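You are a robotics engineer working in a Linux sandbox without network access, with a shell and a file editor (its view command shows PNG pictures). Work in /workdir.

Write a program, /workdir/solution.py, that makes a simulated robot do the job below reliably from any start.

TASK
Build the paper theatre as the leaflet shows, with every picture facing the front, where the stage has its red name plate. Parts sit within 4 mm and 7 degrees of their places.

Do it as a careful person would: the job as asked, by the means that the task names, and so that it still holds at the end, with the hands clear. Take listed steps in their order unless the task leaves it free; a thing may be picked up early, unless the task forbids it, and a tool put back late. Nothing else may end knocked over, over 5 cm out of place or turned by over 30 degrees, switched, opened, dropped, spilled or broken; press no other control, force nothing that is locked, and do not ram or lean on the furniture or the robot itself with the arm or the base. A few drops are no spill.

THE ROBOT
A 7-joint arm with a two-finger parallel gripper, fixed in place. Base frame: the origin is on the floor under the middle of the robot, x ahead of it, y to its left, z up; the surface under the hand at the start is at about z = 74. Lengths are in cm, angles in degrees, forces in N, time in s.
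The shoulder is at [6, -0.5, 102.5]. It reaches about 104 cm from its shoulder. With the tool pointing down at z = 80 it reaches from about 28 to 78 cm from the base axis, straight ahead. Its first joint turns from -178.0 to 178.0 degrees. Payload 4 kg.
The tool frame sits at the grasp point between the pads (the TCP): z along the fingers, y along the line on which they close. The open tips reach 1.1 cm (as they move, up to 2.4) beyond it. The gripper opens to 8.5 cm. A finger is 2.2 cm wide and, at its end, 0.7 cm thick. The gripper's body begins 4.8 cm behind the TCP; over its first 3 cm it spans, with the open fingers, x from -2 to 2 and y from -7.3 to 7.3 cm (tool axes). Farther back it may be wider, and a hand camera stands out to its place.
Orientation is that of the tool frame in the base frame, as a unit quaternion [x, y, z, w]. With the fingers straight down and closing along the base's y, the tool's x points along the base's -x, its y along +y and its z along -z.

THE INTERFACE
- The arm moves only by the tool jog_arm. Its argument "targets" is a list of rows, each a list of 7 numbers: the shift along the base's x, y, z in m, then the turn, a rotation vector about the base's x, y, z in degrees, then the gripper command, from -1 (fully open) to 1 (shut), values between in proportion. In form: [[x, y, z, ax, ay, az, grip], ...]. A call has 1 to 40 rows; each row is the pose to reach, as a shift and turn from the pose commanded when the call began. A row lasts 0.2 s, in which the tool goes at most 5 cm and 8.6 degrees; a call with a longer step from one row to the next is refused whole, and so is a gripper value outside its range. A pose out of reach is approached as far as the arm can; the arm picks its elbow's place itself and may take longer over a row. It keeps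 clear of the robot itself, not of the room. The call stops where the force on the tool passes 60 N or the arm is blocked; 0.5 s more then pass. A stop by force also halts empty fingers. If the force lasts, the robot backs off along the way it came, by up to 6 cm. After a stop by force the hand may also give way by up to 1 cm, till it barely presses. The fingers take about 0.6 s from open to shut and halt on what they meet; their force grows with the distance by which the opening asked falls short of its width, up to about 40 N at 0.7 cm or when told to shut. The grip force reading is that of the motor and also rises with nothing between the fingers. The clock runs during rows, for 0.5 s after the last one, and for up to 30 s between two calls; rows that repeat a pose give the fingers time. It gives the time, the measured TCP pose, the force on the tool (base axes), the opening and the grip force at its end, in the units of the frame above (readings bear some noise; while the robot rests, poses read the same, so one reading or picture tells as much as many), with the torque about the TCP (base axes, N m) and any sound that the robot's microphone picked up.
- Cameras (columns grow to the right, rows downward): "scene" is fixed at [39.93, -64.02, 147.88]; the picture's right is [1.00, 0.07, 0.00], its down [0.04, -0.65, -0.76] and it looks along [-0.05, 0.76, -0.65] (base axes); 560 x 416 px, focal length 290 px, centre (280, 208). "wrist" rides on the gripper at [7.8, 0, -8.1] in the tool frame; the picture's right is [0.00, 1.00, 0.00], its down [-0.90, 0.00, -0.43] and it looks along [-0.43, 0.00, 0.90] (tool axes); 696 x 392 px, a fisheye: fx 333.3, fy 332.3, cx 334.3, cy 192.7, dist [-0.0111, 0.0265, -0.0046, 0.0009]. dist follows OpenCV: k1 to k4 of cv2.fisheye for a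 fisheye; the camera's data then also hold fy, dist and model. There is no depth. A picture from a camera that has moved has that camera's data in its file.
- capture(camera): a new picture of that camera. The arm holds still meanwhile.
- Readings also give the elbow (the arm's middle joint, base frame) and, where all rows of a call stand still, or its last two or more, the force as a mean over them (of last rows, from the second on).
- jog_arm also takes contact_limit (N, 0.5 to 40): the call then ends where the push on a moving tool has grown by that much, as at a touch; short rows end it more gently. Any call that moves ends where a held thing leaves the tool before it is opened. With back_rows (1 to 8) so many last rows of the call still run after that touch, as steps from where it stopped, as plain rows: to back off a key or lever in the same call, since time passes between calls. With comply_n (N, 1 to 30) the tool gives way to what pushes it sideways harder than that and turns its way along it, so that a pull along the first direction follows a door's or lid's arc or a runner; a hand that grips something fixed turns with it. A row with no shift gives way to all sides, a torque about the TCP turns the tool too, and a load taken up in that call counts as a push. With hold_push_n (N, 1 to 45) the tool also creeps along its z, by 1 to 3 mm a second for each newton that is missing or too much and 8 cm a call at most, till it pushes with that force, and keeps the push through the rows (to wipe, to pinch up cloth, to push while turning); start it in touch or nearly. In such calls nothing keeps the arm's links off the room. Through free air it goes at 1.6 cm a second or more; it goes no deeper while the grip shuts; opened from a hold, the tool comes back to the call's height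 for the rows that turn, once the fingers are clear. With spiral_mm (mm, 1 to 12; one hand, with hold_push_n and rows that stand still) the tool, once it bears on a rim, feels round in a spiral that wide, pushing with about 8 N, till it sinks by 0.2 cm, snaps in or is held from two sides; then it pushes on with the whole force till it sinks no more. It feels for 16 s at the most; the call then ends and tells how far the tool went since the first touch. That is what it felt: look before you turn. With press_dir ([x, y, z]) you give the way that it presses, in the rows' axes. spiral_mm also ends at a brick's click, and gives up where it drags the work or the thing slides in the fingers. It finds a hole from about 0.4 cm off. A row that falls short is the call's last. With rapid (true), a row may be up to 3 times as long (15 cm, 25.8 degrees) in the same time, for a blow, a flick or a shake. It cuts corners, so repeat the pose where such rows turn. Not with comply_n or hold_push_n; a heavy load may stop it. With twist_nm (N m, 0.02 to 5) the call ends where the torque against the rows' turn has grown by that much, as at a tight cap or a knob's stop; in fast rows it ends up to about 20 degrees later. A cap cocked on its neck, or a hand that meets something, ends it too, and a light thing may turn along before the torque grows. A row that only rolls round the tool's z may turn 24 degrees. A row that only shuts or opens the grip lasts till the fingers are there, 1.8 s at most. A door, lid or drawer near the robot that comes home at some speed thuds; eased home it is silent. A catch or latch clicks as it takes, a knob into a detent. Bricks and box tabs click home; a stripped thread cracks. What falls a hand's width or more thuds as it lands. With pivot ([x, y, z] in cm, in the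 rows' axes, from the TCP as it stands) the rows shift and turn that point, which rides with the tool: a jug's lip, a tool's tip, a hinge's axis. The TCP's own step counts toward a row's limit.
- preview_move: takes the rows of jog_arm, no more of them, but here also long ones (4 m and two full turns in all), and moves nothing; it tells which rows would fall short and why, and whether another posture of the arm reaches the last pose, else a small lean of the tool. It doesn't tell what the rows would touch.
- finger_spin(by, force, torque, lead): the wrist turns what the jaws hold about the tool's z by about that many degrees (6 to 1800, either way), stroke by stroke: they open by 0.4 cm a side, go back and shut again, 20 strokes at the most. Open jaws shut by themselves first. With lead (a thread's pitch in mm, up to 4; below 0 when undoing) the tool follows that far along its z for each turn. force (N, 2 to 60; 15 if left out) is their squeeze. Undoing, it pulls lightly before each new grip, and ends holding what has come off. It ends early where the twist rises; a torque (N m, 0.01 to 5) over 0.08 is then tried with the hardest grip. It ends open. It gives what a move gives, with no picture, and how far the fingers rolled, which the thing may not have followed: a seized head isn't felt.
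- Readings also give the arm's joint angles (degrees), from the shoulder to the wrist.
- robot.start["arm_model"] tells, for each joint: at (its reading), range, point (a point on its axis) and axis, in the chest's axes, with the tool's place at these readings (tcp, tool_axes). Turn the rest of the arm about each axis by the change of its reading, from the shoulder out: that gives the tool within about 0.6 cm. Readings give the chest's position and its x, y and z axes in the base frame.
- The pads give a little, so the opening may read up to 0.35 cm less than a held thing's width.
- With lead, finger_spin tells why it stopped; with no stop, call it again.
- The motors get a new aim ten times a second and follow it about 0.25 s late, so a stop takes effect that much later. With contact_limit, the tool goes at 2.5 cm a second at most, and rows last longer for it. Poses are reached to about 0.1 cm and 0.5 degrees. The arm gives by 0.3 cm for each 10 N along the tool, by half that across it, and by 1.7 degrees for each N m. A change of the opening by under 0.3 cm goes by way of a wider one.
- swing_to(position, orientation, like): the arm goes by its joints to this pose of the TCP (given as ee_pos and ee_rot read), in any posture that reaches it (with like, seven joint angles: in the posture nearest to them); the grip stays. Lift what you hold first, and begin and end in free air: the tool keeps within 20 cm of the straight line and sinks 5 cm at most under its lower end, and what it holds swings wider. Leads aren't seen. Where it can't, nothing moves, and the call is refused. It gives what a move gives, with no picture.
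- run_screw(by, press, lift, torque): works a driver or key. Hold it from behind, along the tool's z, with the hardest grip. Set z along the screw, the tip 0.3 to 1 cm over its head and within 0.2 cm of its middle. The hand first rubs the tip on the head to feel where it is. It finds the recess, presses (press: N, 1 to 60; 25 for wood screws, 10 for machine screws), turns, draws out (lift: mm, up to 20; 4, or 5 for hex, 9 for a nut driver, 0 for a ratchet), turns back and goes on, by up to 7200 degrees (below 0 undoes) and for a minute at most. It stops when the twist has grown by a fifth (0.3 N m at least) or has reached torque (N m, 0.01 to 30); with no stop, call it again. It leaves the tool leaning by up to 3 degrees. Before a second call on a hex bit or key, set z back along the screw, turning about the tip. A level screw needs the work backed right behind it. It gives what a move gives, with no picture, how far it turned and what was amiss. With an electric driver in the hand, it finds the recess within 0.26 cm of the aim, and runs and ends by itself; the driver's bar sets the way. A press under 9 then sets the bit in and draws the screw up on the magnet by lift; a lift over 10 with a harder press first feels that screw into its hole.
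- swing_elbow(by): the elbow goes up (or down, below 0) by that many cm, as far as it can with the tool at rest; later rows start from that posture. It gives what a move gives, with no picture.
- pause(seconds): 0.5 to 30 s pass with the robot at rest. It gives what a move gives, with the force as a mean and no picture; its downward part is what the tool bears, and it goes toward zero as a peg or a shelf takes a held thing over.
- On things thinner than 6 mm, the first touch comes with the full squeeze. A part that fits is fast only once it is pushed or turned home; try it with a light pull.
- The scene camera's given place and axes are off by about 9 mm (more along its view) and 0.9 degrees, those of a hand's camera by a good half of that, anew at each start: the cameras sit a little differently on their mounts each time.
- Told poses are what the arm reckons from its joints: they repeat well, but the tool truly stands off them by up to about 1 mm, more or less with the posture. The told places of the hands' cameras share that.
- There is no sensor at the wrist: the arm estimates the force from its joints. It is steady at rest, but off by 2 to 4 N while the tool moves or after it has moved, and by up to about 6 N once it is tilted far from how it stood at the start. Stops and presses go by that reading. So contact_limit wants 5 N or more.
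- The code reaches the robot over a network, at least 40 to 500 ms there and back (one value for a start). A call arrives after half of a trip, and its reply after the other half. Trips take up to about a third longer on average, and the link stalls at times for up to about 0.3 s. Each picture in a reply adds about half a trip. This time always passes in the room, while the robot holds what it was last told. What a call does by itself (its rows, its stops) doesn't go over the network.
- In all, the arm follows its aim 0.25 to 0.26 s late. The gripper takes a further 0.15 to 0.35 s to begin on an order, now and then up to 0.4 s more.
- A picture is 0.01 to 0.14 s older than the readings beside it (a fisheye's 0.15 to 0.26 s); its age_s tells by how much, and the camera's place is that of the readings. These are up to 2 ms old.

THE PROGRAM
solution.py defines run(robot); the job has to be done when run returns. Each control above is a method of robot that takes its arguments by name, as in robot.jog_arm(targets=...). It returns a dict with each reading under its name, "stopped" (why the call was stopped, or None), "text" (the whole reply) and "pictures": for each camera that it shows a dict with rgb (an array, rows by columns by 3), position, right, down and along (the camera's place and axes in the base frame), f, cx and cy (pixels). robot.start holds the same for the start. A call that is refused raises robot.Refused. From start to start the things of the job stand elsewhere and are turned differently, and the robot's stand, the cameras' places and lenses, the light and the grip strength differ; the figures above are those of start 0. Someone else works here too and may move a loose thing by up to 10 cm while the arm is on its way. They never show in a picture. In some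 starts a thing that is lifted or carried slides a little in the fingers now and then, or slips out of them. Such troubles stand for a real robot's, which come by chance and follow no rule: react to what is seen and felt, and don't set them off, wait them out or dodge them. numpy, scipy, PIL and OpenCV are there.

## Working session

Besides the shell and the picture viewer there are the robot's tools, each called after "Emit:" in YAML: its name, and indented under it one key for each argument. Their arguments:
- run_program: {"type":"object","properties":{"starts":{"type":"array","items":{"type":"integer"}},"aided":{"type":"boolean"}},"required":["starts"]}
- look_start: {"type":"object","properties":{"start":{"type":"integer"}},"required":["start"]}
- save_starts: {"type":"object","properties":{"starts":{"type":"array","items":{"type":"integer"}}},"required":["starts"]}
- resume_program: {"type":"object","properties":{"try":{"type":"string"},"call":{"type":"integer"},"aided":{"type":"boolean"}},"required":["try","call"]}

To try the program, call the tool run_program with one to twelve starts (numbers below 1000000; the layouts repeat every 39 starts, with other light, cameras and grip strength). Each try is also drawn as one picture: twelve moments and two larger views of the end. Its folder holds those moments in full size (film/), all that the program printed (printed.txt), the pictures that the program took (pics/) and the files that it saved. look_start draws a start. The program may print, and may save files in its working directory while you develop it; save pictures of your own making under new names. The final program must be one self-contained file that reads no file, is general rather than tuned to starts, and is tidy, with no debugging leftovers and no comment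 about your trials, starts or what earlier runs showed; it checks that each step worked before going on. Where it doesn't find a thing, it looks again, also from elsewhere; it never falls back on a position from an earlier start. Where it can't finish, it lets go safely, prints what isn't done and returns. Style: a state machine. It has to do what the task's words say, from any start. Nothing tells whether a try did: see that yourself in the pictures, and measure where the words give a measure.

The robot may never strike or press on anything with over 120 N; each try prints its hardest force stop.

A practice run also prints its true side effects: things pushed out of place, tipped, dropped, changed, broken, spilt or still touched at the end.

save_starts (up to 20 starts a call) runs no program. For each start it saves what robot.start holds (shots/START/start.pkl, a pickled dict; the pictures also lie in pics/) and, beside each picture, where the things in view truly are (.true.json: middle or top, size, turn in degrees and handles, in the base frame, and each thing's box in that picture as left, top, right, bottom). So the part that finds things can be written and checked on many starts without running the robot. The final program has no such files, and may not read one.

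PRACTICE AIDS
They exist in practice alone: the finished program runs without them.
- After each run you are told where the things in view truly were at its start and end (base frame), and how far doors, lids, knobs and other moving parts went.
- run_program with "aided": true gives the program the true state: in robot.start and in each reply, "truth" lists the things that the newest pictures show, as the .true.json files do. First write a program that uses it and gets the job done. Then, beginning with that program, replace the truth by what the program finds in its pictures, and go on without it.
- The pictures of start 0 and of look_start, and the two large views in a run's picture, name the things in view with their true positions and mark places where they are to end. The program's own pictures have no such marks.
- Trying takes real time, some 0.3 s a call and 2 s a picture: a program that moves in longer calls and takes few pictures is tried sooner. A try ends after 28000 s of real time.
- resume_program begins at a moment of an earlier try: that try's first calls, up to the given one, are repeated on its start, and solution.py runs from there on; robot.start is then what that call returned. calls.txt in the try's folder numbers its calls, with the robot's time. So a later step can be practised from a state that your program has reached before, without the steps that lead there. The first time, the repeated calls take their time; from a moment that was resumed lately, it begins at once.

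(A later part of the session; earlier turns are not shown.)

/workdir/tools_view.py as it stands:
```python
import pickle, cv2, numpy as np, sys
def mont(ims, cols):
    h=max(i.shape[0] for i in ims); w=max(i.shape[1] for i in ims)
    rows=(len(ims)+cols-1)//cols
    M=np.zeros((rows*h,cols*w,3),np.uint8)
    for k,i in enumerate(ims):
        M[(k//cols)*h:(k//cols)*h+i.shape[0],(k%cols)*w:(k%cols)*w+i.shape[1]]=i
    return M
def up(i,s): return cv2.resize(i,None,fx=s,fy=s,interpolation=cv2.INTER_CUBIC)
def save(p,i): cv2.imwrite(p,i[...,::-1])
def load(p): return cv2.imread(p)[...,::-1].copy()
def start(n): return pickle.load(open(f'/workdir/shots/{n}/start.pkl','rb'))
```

```bash
cd /workdir; python3 -c "
from tools_view import *
import json
for n in range(40):
    T={}
    for c in ('scene','wrist'):
        for t in json.load(open(f'shots/{n}/pics/000_{c}.true.json'))['things']:
            T[(t['name'],tuple(t['centre']))]=t
    d=start(n)
    g=lambda nm:[t for t in T.values() if t['name']==nm]
    s=''
    for nm in ('theatre stage','stage arch','roof crest'):
        s+=' | '+' '.join(f\"{t['centre'][:2]} {t['yaw']:.0f}\" for t in g(nm))
    s+=' || '+' '.join(f\"{t['centre']} {t['yaw']:.0f} t{t['tilt']} {t['size']}\" for t in g('roof beam'))
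    print(n,s)
print(set(k for n in range(40) for c in ('scene','wrist') for t in json.load(open(f'shots/{n}/pics/000_{c}.true.json'))['things'] for k in list(t)+[t['name']]))
save('v/b.png',mont([start(n)['pictures']['scene']['rgb'] for n in range(16)],4))
"
```

```text
0  | [57.3, 4.6] -92 | [58.3, -20.3] -92 | [66.6, 33.0] -89 || [40.5, 32.9, 75.1] -13 t0 [1.2, 14.2, 2.2] [42.8, 2.4, 75.1] 16 t0 [1.2, 14.2, 2.2]
1  | [63.5, 14.6] -92 | [63.4, -11.0] -89 | [71.0, 40.0] -90 || [57.5, 34.5, 75.9] -90 t0 [1.2, 14.2, 2.2] [51.4, 18.0, 75.1] 8 t0 [1.2, 14.2, 2.2]
2  | [54.5, 0.3] 95 | [59.2, -26.0] -90 | [65.3, 26.5] -95 || [41.5, 35.6, 75.6] -166 t11 [1.2, 14.2, 2.2] [71.7, 33.9, 74.6] -22 t90 [1.2, 14.2, 2.2]
3  | [62.5, 5.3] 89 | [62.7, -20.3] -88 | [72.5, 30.3] -91 || [46.4, 16.3, 75.1] -173 t0 [1.2, 14.2, 2.2] [58.9, 20.6, 75.9] -91 t0 [1.2, 14.2, 2.2]
4  | [57.5, 14.3] -159 | [64.2, -11.0] -90 | [71.0, 40.0] -90 || [50.4, 31.9, 75.9] -79 t0 [1.2, 14.2, 2.2] [58.8, 60.9, 75.1] 64 t0 [1.2, 14.2, 2.2]
5  | [46.2, -11.0] 79 | [54.2, -36.0] -90 | [59.6, 19.7] -82 || [79.3, 13.5, 75.1] -2 t0 [1.2, 14.2, 2.2] [64.4, -11.1, 75.1] -175 t0 [1.2, 14.2, 2.2]
6  | [58.0, -1.1] -95 | [59.2, -26.0] -90 | [66.0, 25.0] -90 || [65.8, 50.3, 75.1] 59 t0 [1.2, 14.2, 2.2] [42.5, 5.1, 75.1] 29 t0 [1.2, 14.2, 2.2]
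7  | [60.4, 18.8] -88 | [58.6, -5.9] -91 | [64.6, 48.0] -82 || [52.0, 40.6, 75.9] -82 t0 [1.2, 14.2, 2.2] [47.0, 35.6, 75.9] -69 t0 [1.2, 14.2, 2.2]
8  | [67.5, 3.4] -90 | [69.2, -21.0] -90 | [74.4, 32.3] -93 || [55.1, 11.1, 75.1] 12 t0 [1.2, 14.2, 2.2] [80.1, 34.5, 75.1] 175 t0 [1.2, 14.2, 2.2]
9  | [50.8, 16.6] 5 | [52.1, -8.6] -85 | [60.5, 45.4] -83 || [51.3, 36.7, 75.9] -64 t0 [1.2, 14.2, 2.2] [56.4, 52.4, 75.9] 12 t0 [1.2, 14.2, 2.2]
10  | [60.2, 19.9] -163 | [62.3, -4.8] -89 | [70.8, 48.0] -88 || [46.2, 43.7, 74.6] 178 t90 [1.2, 14.2, 2.2] [61.6, 45.8, 75.9] 178 t0 [1.2, 14.2, 2.2]
11  | [54.0, 4.2] -95 | [59.2, -21.0] -90 | [64.5, 31.9] -85 || [53.0, 19.4, 75.9] -75 t0 [1.2, 14.2, 2.2] [83.4, 37.9, 75.1] 36 t0 [1.2, 14.2, 2.2]
12  | [64.2, -0.2] -90 | [63.3, -25.8] -92 | [72.3, 25.3] -91 || [63.0, 36.4, 75.9] 8 t0 [1.2, 14.2, 2.2] [46.3, 18.0, 75.1] 1 t0 [1.2, 14.2, 2.2]
13  | [51.7, -0.3] -19 | [58.3, -26.1] -90 | [66.0, 25.0] -90 || [70.1, 27.9, 75.1] -179 t0 [1.2, 14.2, 2.2] [46.7, 20.2, 75.9] 95 t0 [1.2, 14.2, 2.2]
14  | [55.3, -0.3] -88 | [54.4, -25.8] -91 | [61.0, 25.0] -90 || [49.3, 46.9, 75.1] 41 t0 [1.2, 14.2, 2.2] [34.6, -9.0, 75.1] 174 t0 [1.2, 14.2, 2.2]
15  | [62.1, 4.2] 4 | [64.2, -21.0] -90 | [71.6, 32.6] -89 || [46.7, 23.5, 75.1] -1 t0 [1.2, 14.2, 2.2] [62.2, 17.6, 74.6] -63 t90 [1.2, 14.2, 2.2]
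16  | [58.0, 4.5] -90 | [59.2, -21.0] -90 | [64.5, 34.1] -90 || [70.4, 3.8, 75.1] -167 t0 [1.2, 14.2, 2.2] [44.0, 0.6, 75.1] -22 t0 [1.2, 14.2, 2.2]
17  | [70.2, 8.6] -89 | [69.2, -16.0] -90 | [76.8, 35.1] -89 || [53.9, 46.1, 75.9] 166 t0 [1.2, 14.2, 2.2] [65.5, 23.1, 75.9] -94 t0 [1.2, 14.2, 2.2]
18  | [53.6, 8.6] -89 | [54.0, -15.8] -91 | [61.6, 35.6] -91 || [48.0, 30.2, 75.9] -91 t0 [1.2, 14.2, 2.2] [36.1, 23.8, 75.1] -161 t0 [1.2, 14.2, 2.2]
19  | [58.0, 13.4] 166 | [59.2, -11.0] -90 | [66.0, 40.0] -90 || [77.5, 44.2, 75.1] -55 t0 [1.2, 14.2, 2.2] [39.8, 30.5, 75.1] -174 t0 [1.2, 14.2, 2.2]
20  | [61.9, 19.8] 1 | [64.2, -4.7] -89 | [70.8, 42.5] -95 || [46.8, 44.2, 75.7] 18 t11 [1.2, 14.2, 2.2] [67.8, 43.3, 75.9] -14 t0 [1.2, 14.2, 2.2]
21  | [61.1, 14.7] -95 | [59.4, -10.8] -92 | [64.8, 44.6] -87 || [51.7, 38.4, 75.9] -87 t0 [1.2, 14.2, 2.2] [43.2, 28.8, 75.7] 151 t5 [1.2, 14.2, 2.2]
22  | [61.0, 1.3] -175 | [64.4, -23.9] -82 | [71.8, 27.8] -90 || [58.2, 22.3, 75.9] -90 t0 [1.2, 14.2, 2.2] [58.2, 17.9, 75.9] -90 t0 [1.2, 14.2, 2.2]
23  | [63.7, 9.4] -83 | [64.2, -16.0] -90 | [71.9, 34.8] -94 || [46.6, 23.6, 75.1] 0 t0 [1.2, 14.2, 2.2] [59.0, 28.1, 75.9] 77 t0 [1.2, 14.2, 2.2]
24  | [52.9, 14.0] -92 | [57.0, -10.4] -90 | [65.7, 39.1] -90 || [64.5, 55.8, 75.1] 93 t0 [1.2, 14.2, 2.2] [43.6, 51.5, 75.8] 175 t6 [1.2, 14.2, 2.2]
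25  | [56.2, -1.1] -90 | [60.0, -25.6] -88 | [65.5, 25.3] -89 || [44.8, 19.0, 75.9] 117 t0 [1.2, 14.2, 2.2] [47.4, 10.7, 74.6] -118 t90 [1.2, 14.2, 2.2]
26  | [61.1, 13.6] -90 | [64.2, -11.0] -90 | [71.6, 39.5] -93 || [57.8, 34.7, 75.9] -93 t0 [1.2, 14.2, 2.2] [57.6, 30.3, 75.9] -93 t0 [1.2, 14.2, 2.2]
27  | [57.5, -0.9] -89 | [60.0, -25.7] -91 | [66.1, 31.0] -90 || [46.1, 8.9, 75.1] -4 t0 [1.2, 14.2, 2.2] [52.6, 21.1, 75.9] -90 t0 [1.2, 14.2, 2.2]
28  | [37.1, 23.0] -45 | [63.8, 12.9] -45 | [29.4, 54.1] -40 || [30.9, 69.0, 75.1] 30 t0 [1.2, 14.2, 2.2] [52.7, 29.9, 75.1] 82 t0 [1.2, 14.2, 2.2]
29  | [53.6, 3.8] -88 | [54.6, -21.1] -91 | [59.4, 33.6] -93 || [45.7, 28.7, 75.9] -93 t0 [1.2, 14.2, 2.2] [38.0, 13.2, 75.1] -150 t0 [1.2, 14.2, 2.2]
30  | [61.7, 10.0] -85 | [65.0, -15.5] -91 | [71.3, 35.0] -91 || [45.4, 41.6, 75.1] 173 t0 [1.2, 14.2, 2.2] [68.1, 36.6, 75.9] 174 t0 [1.2, 14.2, 2.2]
31  | [50.7, 9.7] -84 | [59.2, -16.0] -90 | [67.6, 37.1] -91 || [40.9, 40.9, 75.1] -171 t0 [1.2, 14.2, 2.2] [66.6, 7.2, 75.1] -2 t0 [1.2, 14.2, 2.2]
32  | [62.6, 10.2] 9 | [64.6, -14.9] -91 | [70.0, 37.8] -100 || [55.7, 34.8, 75.9] -100 t0 [1.2, 14.2, 2.2] [54.9, 30.5, 75.9] -100 t0 [1.2, 14.2, 2.2]
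33  | [54.3, 5.4] 164 | [59.2, -21.0] -90 | [63.6, 31.2] -91 || [48.6, 42.8, 75.9] -176 t0 [1.2, 14.2, 2.2] [49.9, 21.6, 75.9] -91 t0 [1.2, 14.2, 2.2]
34  | [53.0, 4.5] -90 | [52.7, -20.2] -86 | [60.3, 35.1] -79 || [48.1, 27.1, 75.9] -79 t0 [1.2, 14.2, 2.2] [37.7, 9.7, 75.1] 153 t0 [1.2, 14.2, 2.2]
35  | [53.4, 4.7] -96 | [54.2, -21.0] -90 | [59.2, 29.7] -91 || [44.1, 26.0, 75.9] -91 t0 [1.2, 14.2, 2.2] [37.7, 14.6, 75.6] -179 t4 [1.2, 14.2, 2.2]
36  | [50.3, 8.1] 0 | [53.9, -14.9] -87 | [59.7, 35.0] -87 || [76.3, 48.9, 75.1] -114 t0 [1.2, 14.2, 2.2] [46.7, 24.5, 75.9] -87 t0 [1.2, 14.2, 2.2]
37  | [58.6, 15.3] -88 | [57.5, -10.8] -91 | [65.3, 44.6] -91 || [44.3, 14.4, 75.1] 30 t0 [1.2, 14.2, 2.2] [51.7, 34.8, 75.9] -91 t0 [1.2, 14.2, 2.2]
38  | [54.4, 8.6] -87 | [54.2, -16.0] -90 | [62.0, 36.3] -90 || [38.1, 14.1, 75.1] -158 t0 [1.2, 14.2, 2.2] [64.2, 36.2, 75.9] -179 t0 [1.2, 14.2, 2.2]
39  | [57.3, 4.6] -92 | [58.3, -20.3] -92 | [66.6, 33.0] -89 || [40.5, 32.9, 75.1] -13 t0 [1.2, 14.2, 2.2] [42.8, 2.4, 75.1] 16 t0 [1.2, 14.2, 2.2]
{'scenery board', 'armchair figure', 'size', 'name', 'box', 'stage arch', 'flower urn figure', 'leaflet', 'centre', 'garden backdrop', 'footlight strip', 'yaw', 'column wing', 'tilt', 'foot_top_z', 'theatre stage', 'roof crest', 'fountain figure', 'figure board', 'dancer figure', 'tree wing', 'roof beam'}
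```

View /workdir/v/b.png

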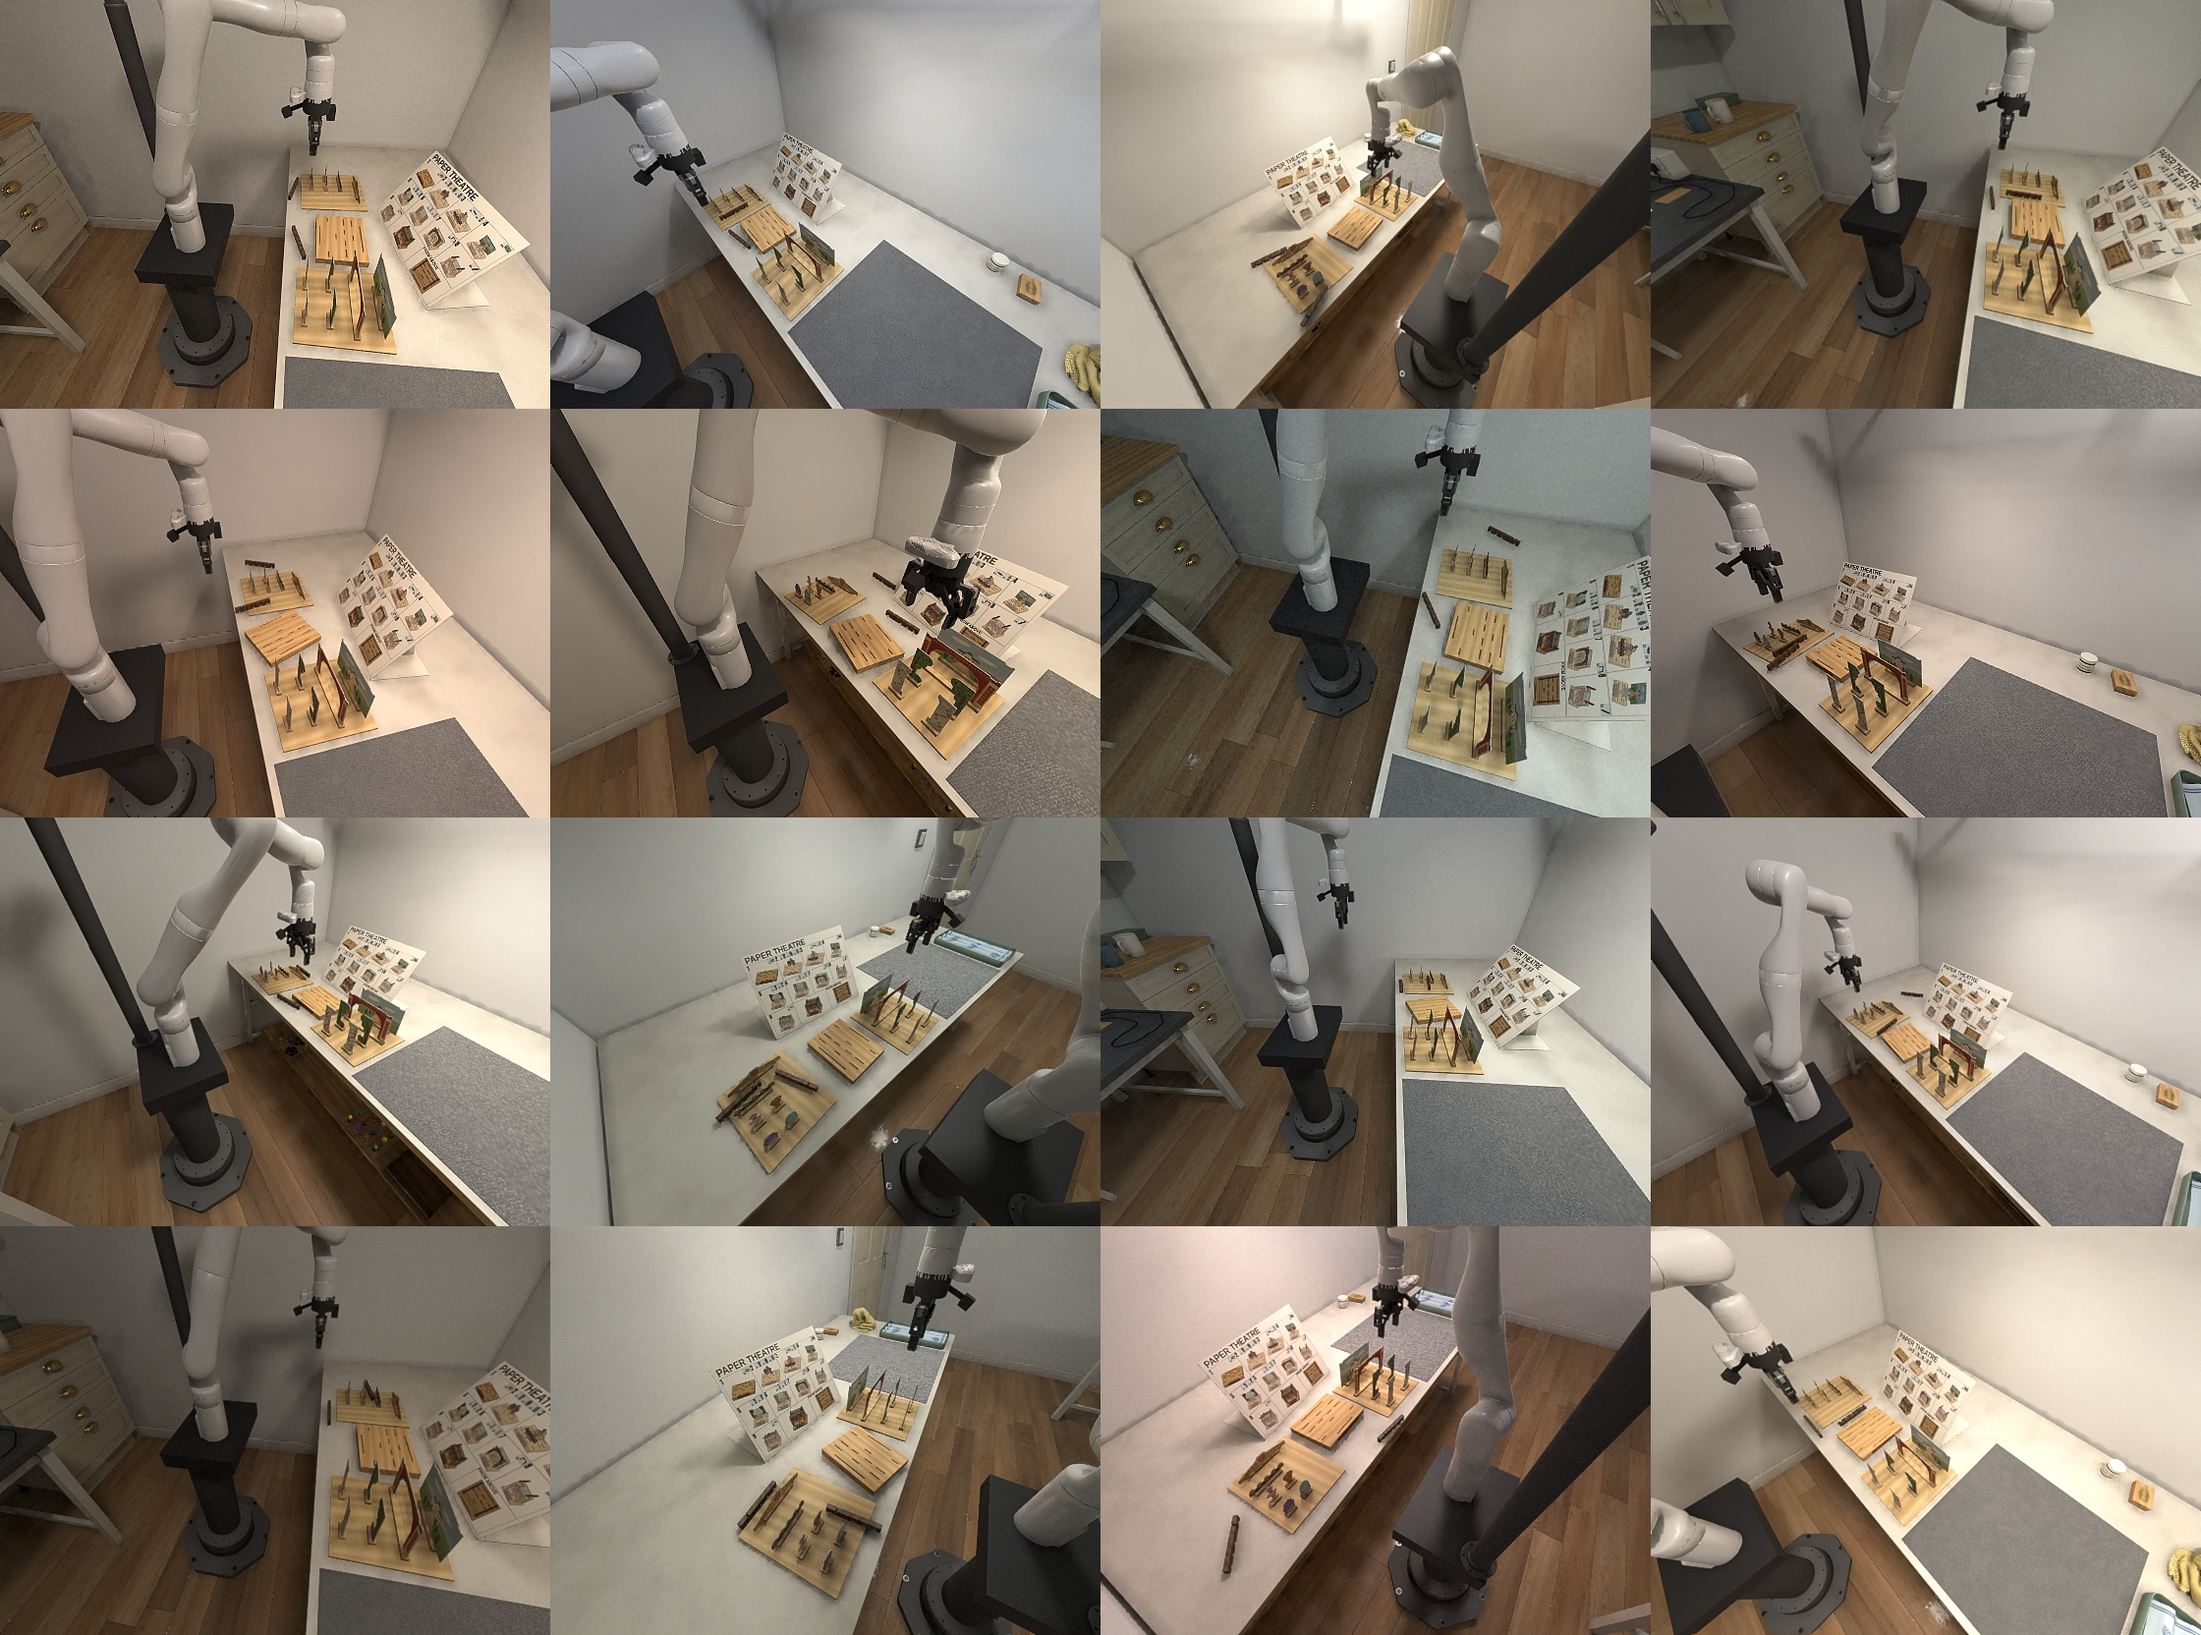

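```bash
cd /workdir; grep -ho '{"name": "leaflet"[^}]*}' shots/*/pics/*.true.json | head -5; grep -l leaflet shots/*/pics/*.true.json | head -20
cat > explib.py <<'EOF'
import numpy as np, pickle
from scipy.spatial.transform import Rotation as Rot, Slerp
CAM_P=np.array([7.8,0,-8.1]); 
CAM_R=np.array([[0,1,0],[-0.9028,0,-0.4301],[-0.4301,0,0.9028]]).T
def down(yaw):
    return Rot.from_euler('z',yaw,degrees=True).as_matrix()@np.diag([-1.,1,-1])
class Arm:
    def __init__(s,robot):
        s.r=robot; s.last=robot.start; s.p=np.array(s.last['ee_pos'],float); s.R=Rot.from_quat(s.last['ee_rot']).as_matrix(); s.g=-1; s.log=[]
    def go(s,p,R=None,g=None,step=4.5,astep=8,hold=0,**kw):
        p=np.array(p,float); R=s.R if R is None else R; g=s.g if g is None else g
        d=p-s.p; rv=Rot.from_matrix(R@s.R.T).as_rotvec(degrees=True)
        n=int(max(1,np.ceil(np.linalg.norm(d)/step),np.ceil(np.linalg.norm(rv)/astep)))
        rows=[[*(d*k/n/100),*(rv*k/n),g] for k in range(1,n+1)]
        rows+=[rows[-1]]*hold
        s.last=s.r.jog_arm(targets=[[float(x) for x in r] for r in rows],**kw); s.p=p; s.R=R; s.g=g
        e=np.array(s.last['ee_pos'])-p
        if s.last['stopped'] or np.linalg.norm(e)>0.3:
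            print('go',p,s.last['text'])
            s.p=np.array(s.last['ee_pos'],float); s.R=Rot.from_quat(s.last['ee_rot']).as_matrix()
        return s.last
    def cam_to(s,c,along,dn):
        a=np.array(along,float); a/=np.linalg.norm(a); d=np.array(dn,float); d-=a*(a@d); d/=np.linalg.norm(d)
        Rc=np.array([np.cross(d,a),d,a]).T
        R=Rc@CAM_R.T
        return s.go(np.array(c)-R@CAM_P,R)
    def shot(s,tag=''):
        r=s.r.capture(camera='wrist'); r['tag']=tag; s.log.append(r); return r
    def dump(s,name='log.pkl'):
        pickle.dump(s.log,open(name,'wb'))
EOF
cat > ex1.py <<'EOF'
def run(robot):
    A=Arm(robot)
    print(robot.start.get('truth'))
    r=A.go([45,5,110],down(0)); print(r['text']); print(r.keys(), r['pictures'].keys())
    r=A.cam_to([52,5,112],[1,0,-0.8],[1,0,1])
    r=A.shot('leaf'); print(r['text']); print(r.keys()); print(r.get('truth'))
    A.dump()
EOF
cat explib.py ex1.py > solution.py
```

```text
{"name": "leaflet", "centre": [78.1, -1.4, 87.3], "size": [42.0, 19.3, 26.5], "yaw": -95.0, "tilt": 0, "foot_top_z": [74.0, 100.5], "box": [325, 155, 453, 288]}
{"name": "leaflet", "centre": [78.1, -1.4, 87.3], "size": [42.0, 19.3, 26.5], "yaw": -95.0, "tilt": 0, "foot_top_z": [74.0, 100.5], "box": [121, 235, 447, 435]}
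{"name": "leaflet", "centre": [76.8, 1.4, 87.3], "size": [42.0, 19.3, 26.5], "yaw": -93.0, "tilt": 0, "foot_top_z": [74.0, 100.5], "box": [170, 103, 272, 201]}
{"name": "leaflet", "centre": [76.8, 1.4, 87.3], "size": [42.0, 19.3, 26.5], "yaw": -93.0, "tilt": 0, "foot_top_z": [74.0, 100.5], "box": [172, 236, 498, 429]}
shots/29/pics/000_scene.true.json
shots/29/pics/000_wrist.true.json
shots/35/pics/000_scene.true.json
shots/35/pics/000_wrist.true.json
```

Emit:
run_program:
  starts: [0]
  aided: true

```text
start 0: the program ran to its end; ended at 3 s after 3 calls; force stops 0; side effects: none; picture: runs/004_start0/film.png
truly, at the start (base frame, cm): theatre stage middle [57.3, 4.6, 75.3], turned -92.0 degrees; fountain figure middle [48.1, 33.7, 78.2], turned -89.0 degrees; armchair figure middle [48.0, 40.1, 78.0], turned -89.0 degrees; flower urn figure middle [54.1, 33.8, 78.0], turned -89.0 degrees; dancer figure middle [54.0, 40.2, 78.7], turned -89.0 degrees; footlight strip middle [60.1, 37.1, 76.7], turned -89.0 degrees; garden backdrop middle [65.2, -20.5, 81.2], turned -92.0 degrees; tree wing middle [51.9, -15.0, 81.0], turned -92.0 degrees; tree wing middle [51.6, -25.2, 81.0], turned -92.0 degrees; column wing middle [45.1, -14.2, 81.0], turned -92.0 degrees; column wing middle [44.8, -25.6, 81.0], turned -92.0 degrees; stage arch middle [58.3, -20.3, 81.2], turned -92.0 degrees; roof beam middle [40.5, 32.9, 75.1], turned -13.0 degrees; roof beam middle [42.8, 2.4, 75.1], turned 16.0 degrees; roof crest middle [66.6, 33.0, 77.2], turned -89.0 degrees; figure board middle [56.7, 32.8, 74.9], turned -89.0 degrees
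truly, at the end (base frame, cm): theatre stage middle [57.3, 4.6, 75.3], turned -92.0 degrees; fountain figure middle [48.1, 33.7, 78.2], turned -89.0 degrees; armchair figure middle [48.0, 40.1, 78.0], turned -89.0 degrees; flower urn figure middle [54.1, 33.8, 78.0], turned -89.0 degrees; dancer figure middle [54.0, 40.2, 78.7], turned -89.0 degrees; footlight strip middle [60.1, 37.1, 76.7], turned -89.0 degrees; garden backdrop middle [65.2, -20.5, 81.2], turned -92.0 degrees; tree wing middle [51.9, -15.0, 81.0], turned -92.0 degrees; tree wing middle [51.6, -25.2, 81.0], turned -92.0 degrees; column wing middle [45.1, -14.2, 81.0], turned -92.0 degrees; column wing middle [44.8, -25.6, 81.0], turned -92.0 degrees; stage arch middle [58.3, -20.3, 81.2], turned -92.0 degrees; roof beam middle [40.5, 32.9, 75.1], turned -13.0 degrees; roof beam middle [42.8, 2.4, 75.1], turned 16.0 degrees; roof crest middle [66.6, 33.0, 77.2], turned -89.0 degrees; leaflet middle [85.2, 2.5, 87.3], turned -82.0 degrees
0.0], [0.0, 0.0, 1.0]]
dict_keys(['stopped', 'text', 'clock', 'ee_pos', 'ee_rot', 'ft_force', 'moment', 'width', 'grip_force', 'joint angles', 'elbow', "joints allow a turn about the tool's z of", 'chest position', 'chest axes', 'truth', 'pictures']) dict_keys([])
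taken
dict_keys(['stopped', 'text', 'taken', 'truth', 'pictures', 'tag'])
[{'name': 'theatre stage', 'centre': [57.3, 4.6, 75.3], 'size': [20.8, 16.8, 2.6], 'yaw': -92.0, 'tilt': 0, 'foot_top_z': [74.0, 76.6]}, {'name': 'fountain figure', 'centre': [48.1, 33.7, 78.2], 'size': [4.1, 0.2, 6.9], 'yaw': -89.0, 'tilt': 0, 'foot_top_z': [74.8, 81.7]}, {'name': 'armchair figure', 'centre': [48.0, 40.1, 78.0], 'size': [4.1, 0.2, 6.4], 'yaw': -89.0, 'tilt': 0, 'foot_top_z': [74.8, 81.2]}, {'name': 'flower urn figure', 'centre': [54.1, 33.8, 78.0], 'size': [3.6, 0.2, 6.3], 'yaw': -89.0, 'tilt': 0, 'foot_top_z': [74.8, 81.1]}, {'name': 'dancer figure', 'centre': [54.0, 40.2, 78.7], 'size': [3.6, 0.2, 7.8], 'yaw': -89.0, 'tilt': 0, 'foot_top_z': [74.8, 82.6]}, {'name': 'footlight strip', 'centre': [60.1, 37.1, 76.7], 'size': [13.2, 0.2, 3.8], 'yaw': -89.0, 'tilt': 0, 'foot_top_z': [74.8, 78.5]}, {'name': 'garden backdrop', 'centre': [65.2, -20.5, 81.2], 'size': [19.0, 0.2, 12.8], 'yaw': -92.0, 'tilt': 1, 'foot_top_z': [74.8, 87.5]}, {'name': 'tree wing', 'centre': [51.9, -15.0, 81.0], 'size': [5.2, 0.2, 12.4], 'yaw': -92.0, 'tilt': 0, 'foot_top_z': [74.8, 87.1]}, {'name': 'tree wing', 'centre': [51.6, -25.2, 81.0], 'size': [5.2, 0.2, 12.4], 'yaw': -92.0, 'tilt': 0, 'foot_top_z': [74.8, 87.1]}, {'name': 'column wing', 'centre': [45.1, -14.2, 81.0], 'size': [4.0, 0.2, 12.4], 'yaw': -92.0, 'tilt': 0, 'foot_top_z': [74.8, 87.1]}, {'name': 'column wing', 'centre': [44.8, -25.6, 81.0], 'size': [4.0, 0.2, 12.4], 'yaw': -92.0, 'tilt': 0, 'foot_top_z': [74.8, 87.1]}, {'name': 'stage arch', 'centre': [58.3, -20.3, 81.2], 'size': [19.6, 0.2, 12.8], 'yaw': -92.0, 'tilt': 2, 'foot_top_z': [74.8, 87.5]}, {'name': 'roof beam', 'centre': [40.5, 32.9, 75.1], 'size': [1.2, 14.2, 2.2], 'yaw': -13.0, 'tilt':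 0, 'foot_top_z': [74.0, 76.2]}, {'name': 'roof beam', 'centre': [42.8, 2.4, 75.1], 'size': [1.2, 14.2, 2.2], 'yaw': 16.0, 'tilt': 0, 'foot_top_z': [74.0, 76.2]}, {'name': 'roof crest', 'centre': [66.6, 33.0, 77.2], 'size': [18.8, 0.2, 4.8], 'yaw': -89.0, 'tilt': 0, 'foot_top_z': [74.8, 79.6]}, {'name': 'leaflet', 'centre': [85.2, 2.5, 87.3], 'size': [42.0, 19.3, 26.5], 'yaw': -82.0, 'tilt': 0, 'foot_top_z': [74.0, 100.5]}]
```

```bash
cd /workdir; cat runs/004_start0/printed.txt | tail -n +2 | head -20 | cut -c1-300; ls runs/004_start0 runs/004_start0/*/
cat > ex1.py <<'EOF'
def run(robot):
    A=Arm(robot)
    r=A.go([45,5,110],down(0))
    c=np.array([85.2,2.5,87.3]); yaw=np.radians(-82)
    ex=np.array([np.cos(yaw),np.sin(yaw),0]); ey=np.array([-np.sin(yaw),np.cos(yaw),0])
    upv=ey*19.3+np.array([0,0,26.5]); upv/=np.linalg.norm(upv); n=np.cross(ex,upv)
    A.cam_to(c+n*35,-n,upv); A.shot('all')
    for v,us in ((8,(-15,-5,5,15)),(-1,(15,5,-5,-15)),(-8,(-15,-2,13))):
        for u in us:
            A.cam_to(c+ex*u+upv*(v+1)+n*16,-n,upv); A.go(A.p,hold=1); A.shot((u,v))
    A.cam_to(c+n*35,-n,upv)
    A.dump()
EOF
cat explib.py ex1.py > solution.py
```

```text
clock: 1.3
ee_pos: [44.96, 4.95, 110.08]
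ee_rot: [0.0, 1.0, 0.001, 0.001]
ft_force: [-1.6, -1.4, -1.1]
moment: [0.23, -0.09, -0.07]
width: 8.53
grip_force: 0.1
joint angles: [-15.4, 12.9, -29.0, 83.4, 6.2, 85.2, 166.6]
elbow: [14.59, -2.99, 143.58]
joints allow a turn about the tool's z of: [350.0, -10.0]
chest position: [-0.02, 0.0, 102.48]
chest axes: [[1.0, 0.0, 0.0], [0.0, 1.0, 0.0], [0.0, 0.0, 1.0]]
dict_keys(['stopped', 'text', 'clock', 'ee_pos', 'ee_rot', 'ft_force', 'moment', 'width', 'grip_force', 'joint angles', 'elbow', "joints allow a turn about the tool's z of", 'chest position', 'chest axes', 'truth', 'pictures']) dict_keys([])
taken
dict_keys(['stopped', 'text', 'taken', 'truth', 'pictures', 'tag'])
[{'name': 'theatre stage', 'centre': [57.3, 4.6, 75.3], 'size': [20.8, 16.8, 2.6], 'yaw': -92.0, 'tilt': 0, 'foot_top_z': [74.0, 76.6]}, {'name': 'fountain figure', 'centre': [48.1, 33.7, 78.2], 'size': [4.1, 0.2, 6.9], 'yaw': -89.0, 'tilt': 0, 'foot_top_z': [74.8, 81.7]}, {'name': 'armchair figure'
runs/004_start0:
calls.txt
film
film.png
log.pkl
pics
printed.txt
solution.py

runs/004_start0/film/:
00_0s.png
01_0s.png
02_0s.png
03_0s.png
04_0s.png
05_0s.png
06_3s.png
07_3s.png
08_3s.png
09_3s.png
10_3s.png
11_3s.png

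runs/004_start0/pics/:
000_scene.json
000_scene.png
000_wrist.json
000_wrist.png
003_wrist.json
003_wrist.png
```

Emit:
run_program:
  starts: [0]

```text
start 0: the program ran to its end; ended at 34 s after 37 calls; force stops 0; side effects: none; picture: runs/005_start0/film.png
truly, at the start (base frame, cm): theatre stage middle [57.3, 4.6, 75.3], turned -92.0 degrees; fountain figure middle [48.1, 33.7, 78.2], turned -89.0 degrees; armchair figure middle [48.0, 40.1, 78.0], turned -89.0 degrees; flower urn figure middle [54.1, 33.8, 78.0], turned -89.0 degrees; dancer figure middle [54.0, 40.2, 78.7], turned -89.0 degrees; footlight strip middle [60.1, 37.1, 76.7], turned -89.0 degrees; garden backdrop middle [65.2, -20.5, 81.2], turned -92.0 degrees; tree wing middle [51.9, -15.0, 81.0], turned -92.0 degrees; tree wing middle [51.6, -25.2, 81.0], turned -92.0 degrees; column wing middle [45.1, -14.2, 81.0], turned -92.0 degrees; column wing middle [44.8, -25.6, 81.0], turned -92.0 degrees; stage arch middle [58.3, -20.3, 81.2], turned -92.0 degrees; roof beam middle [40.5, 32.9, 75.1], turned -13.0 degrees; roof beam middle [42.8, 2.4, 75.1], turned 16.0 degrees; roof crest middle [66.6, 33.0, 77.2], turned -89.0 degrees; figure board middle [56.7, 32.8, 74.9], turned -89.0 degrees
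truly, at the end (base frame, cm): theatre stage middle [57.3, 4.6, 75.3], turned -92.0 degrees; flower urn figure middle [54.1, 33.8, 78.0], turned -89.0 degrees; dancer figure middle [54.0, 40.2, 78.7], turned -89.0 degrees; footlight strip middle [60.1, 37.1, 76.7], turned -89.0 degrees; garden backdrop middle [65.2, -20.5, 81.2], turned -92.0 degrees; tree wing middle [51.9, -15.0, 81.0], turned -92.0 degrees; tree wing middle [51.6, -25.2, 81.0], turned -92.0 degrees; column wing middle [45.1, -14.2, 81.0], turned -92.0 degrees; column wing middle [44.8, -25.6, 81.0], turned -92.0 degrees; stage arch middle [58.3, -20.3, 81.2], turned -92.0 degrees; roof beam middle [42.8, 2.4, 75.1], turned 16.0 degrees; roof crest middle [66.6, 33.0, 77.2], turned -89.0 degrees; leaflet middle [85.2, 2.5, 87.3], turned -82.0 degrees; scenery board middle [55.1, -20.2, 74.9], turned -92.0 degrees
go [ 88.94846864  -2.02232495 100.59051016] clock: 12.6
ee_pos: [88.39, 1.1, 100.53]
ee_rot: [-0.068, 0.967, 0.017, 0.246]
ft_force: [-0.2, -2.3, 1.5]
moment: [0.18, 0.39, 0.03]
width: 8.53
grip_force: 0.0
joint angles: [-8.6, 72.0, -100.8, 19.9, 95.9, 82.0, 175.9]
elbow: [45.21, -7.2, 116.1]
out of reach, approached as far as the arm can: row 3 (row 3: joint 7 at its end (1 is at the shoulder); short by 3.2 cm and 0.0 degrees)
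joints allow a turn about the tool's z of: [350.0, 0.0]
chest position: [-0.02, 0.0, 102.48]
chest axes: [[1.0, 0.0, 0.0], [0.0, 1.0, 0.0], [0.0, 0.0, 1.0]]
go [ 90.34019965 -11.92500564 100.59051016] clock: 14.5
ee_pos: [88.43, 0.18, 100.51]
ee_rot: [-0.064, 0.966, 0.017, 0.251]
ft_force: [-0.2, -1.6, 0.9]
moment: [0.11, 0.31, -0.14]
width: 8.53
grip_force: 0.0
joint angles: [-10.2, 72.2, -100.6, 21.9, 95.5, 81.5, 175.0]
elbow: [44.99, -8.3, 116.01]
out of reach, approached as far as the arm can: row 1 (row 1: joint 7 at its end (1 is at the shoulder); short by 3.3 cm and 0.0 degrees)
joints allow a turn about the tool's z of: [350.0, 0.0]
chest position: [-0.02, 0.0, 102.48]
chest axes: [[1.0, 0.0, 0.0], [0.0, 1.0, 0.0], [0.0, 0.0, 1.0]]
```

```bash
cd /workdir; cat > geo.py <<'EOF'
import numpy as np, cv2
def camR(p): return np.array([p['right'],p['down'],p['along']],float).T
def proj(p,X,R=None,c=None):
    R=camR(p) if R is None else R; c=np.array(p['position']) if c is None else c
    Y=(np.asarray(X,float)-c)@R
    if 'dist' in p:
        r=np.hypot(Y[...,0],Y[...,1])+1e-12; th=np.arctan2(r,Y[...,2]); k=p['dist']; t2=th*th
        td=th*(1+t2*(k[0]+t2*(k[1]+t2*(k[2]+t2*k[3]))))
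        return np.stack([p['f']*td*Y[...,0]/r+p['cx'],p['fy']*td*Y[...,1]/r+p['cy']],-1)
    return np.stack([p['f']*Y[...,0]/Y[...,2]+p['cx'],p['f']*Y[...,1]/Y[...,2]+p['cy']],-1)
def rect(p,o,eu,ev,ur,vr,s,R=None,c=None):
    u=np.arange(ur[0],ur[1],1/s); v=np.arange(vr[1],vr[0],-1/s)
    X=np.array(o)+u[None,:,None]*np.array(eu)+v[:,None,None]*np.array(ev)
    m=proj(p,X,R,c).astype(np.float32)
    return cv2.remap(p['rgb'],m[...,0],m[...,1],cv2.INTER_CUBIC)
EOF
python3 -c "
from tools_view import *; from geo import *
L=pickle.load(open('runs/005_start0/log.pkl','rb'))
c=np.array([85.2,2.5,87.3]); yaw=np.radians(-82)
ex=np.array([np.cos(yaw),np.sin(yaw),0]); ey=np.array([-np.sin(yaw),np.cos(yaw),0])
upv=ey*19.3+np.array([0,0,26.5]); upv/=np.linalg.norm(upv)
ims=[]
for r in L[1:]:
    u,v=r['tag']; ims.append(rect(r['pictures']['wrist'],c,ex,upv,(u-7,u+7),(v-7,v+5),36))
save('v/a.png',mont(ims[:4]+ims[4:8][::-1]+ims[8:],4))
save('v/b.png',rect(L[0]['pictures']['wrist'],c,ex,upv,(-23,23),(-18,18),22))
"
```

```text
(no output)
```

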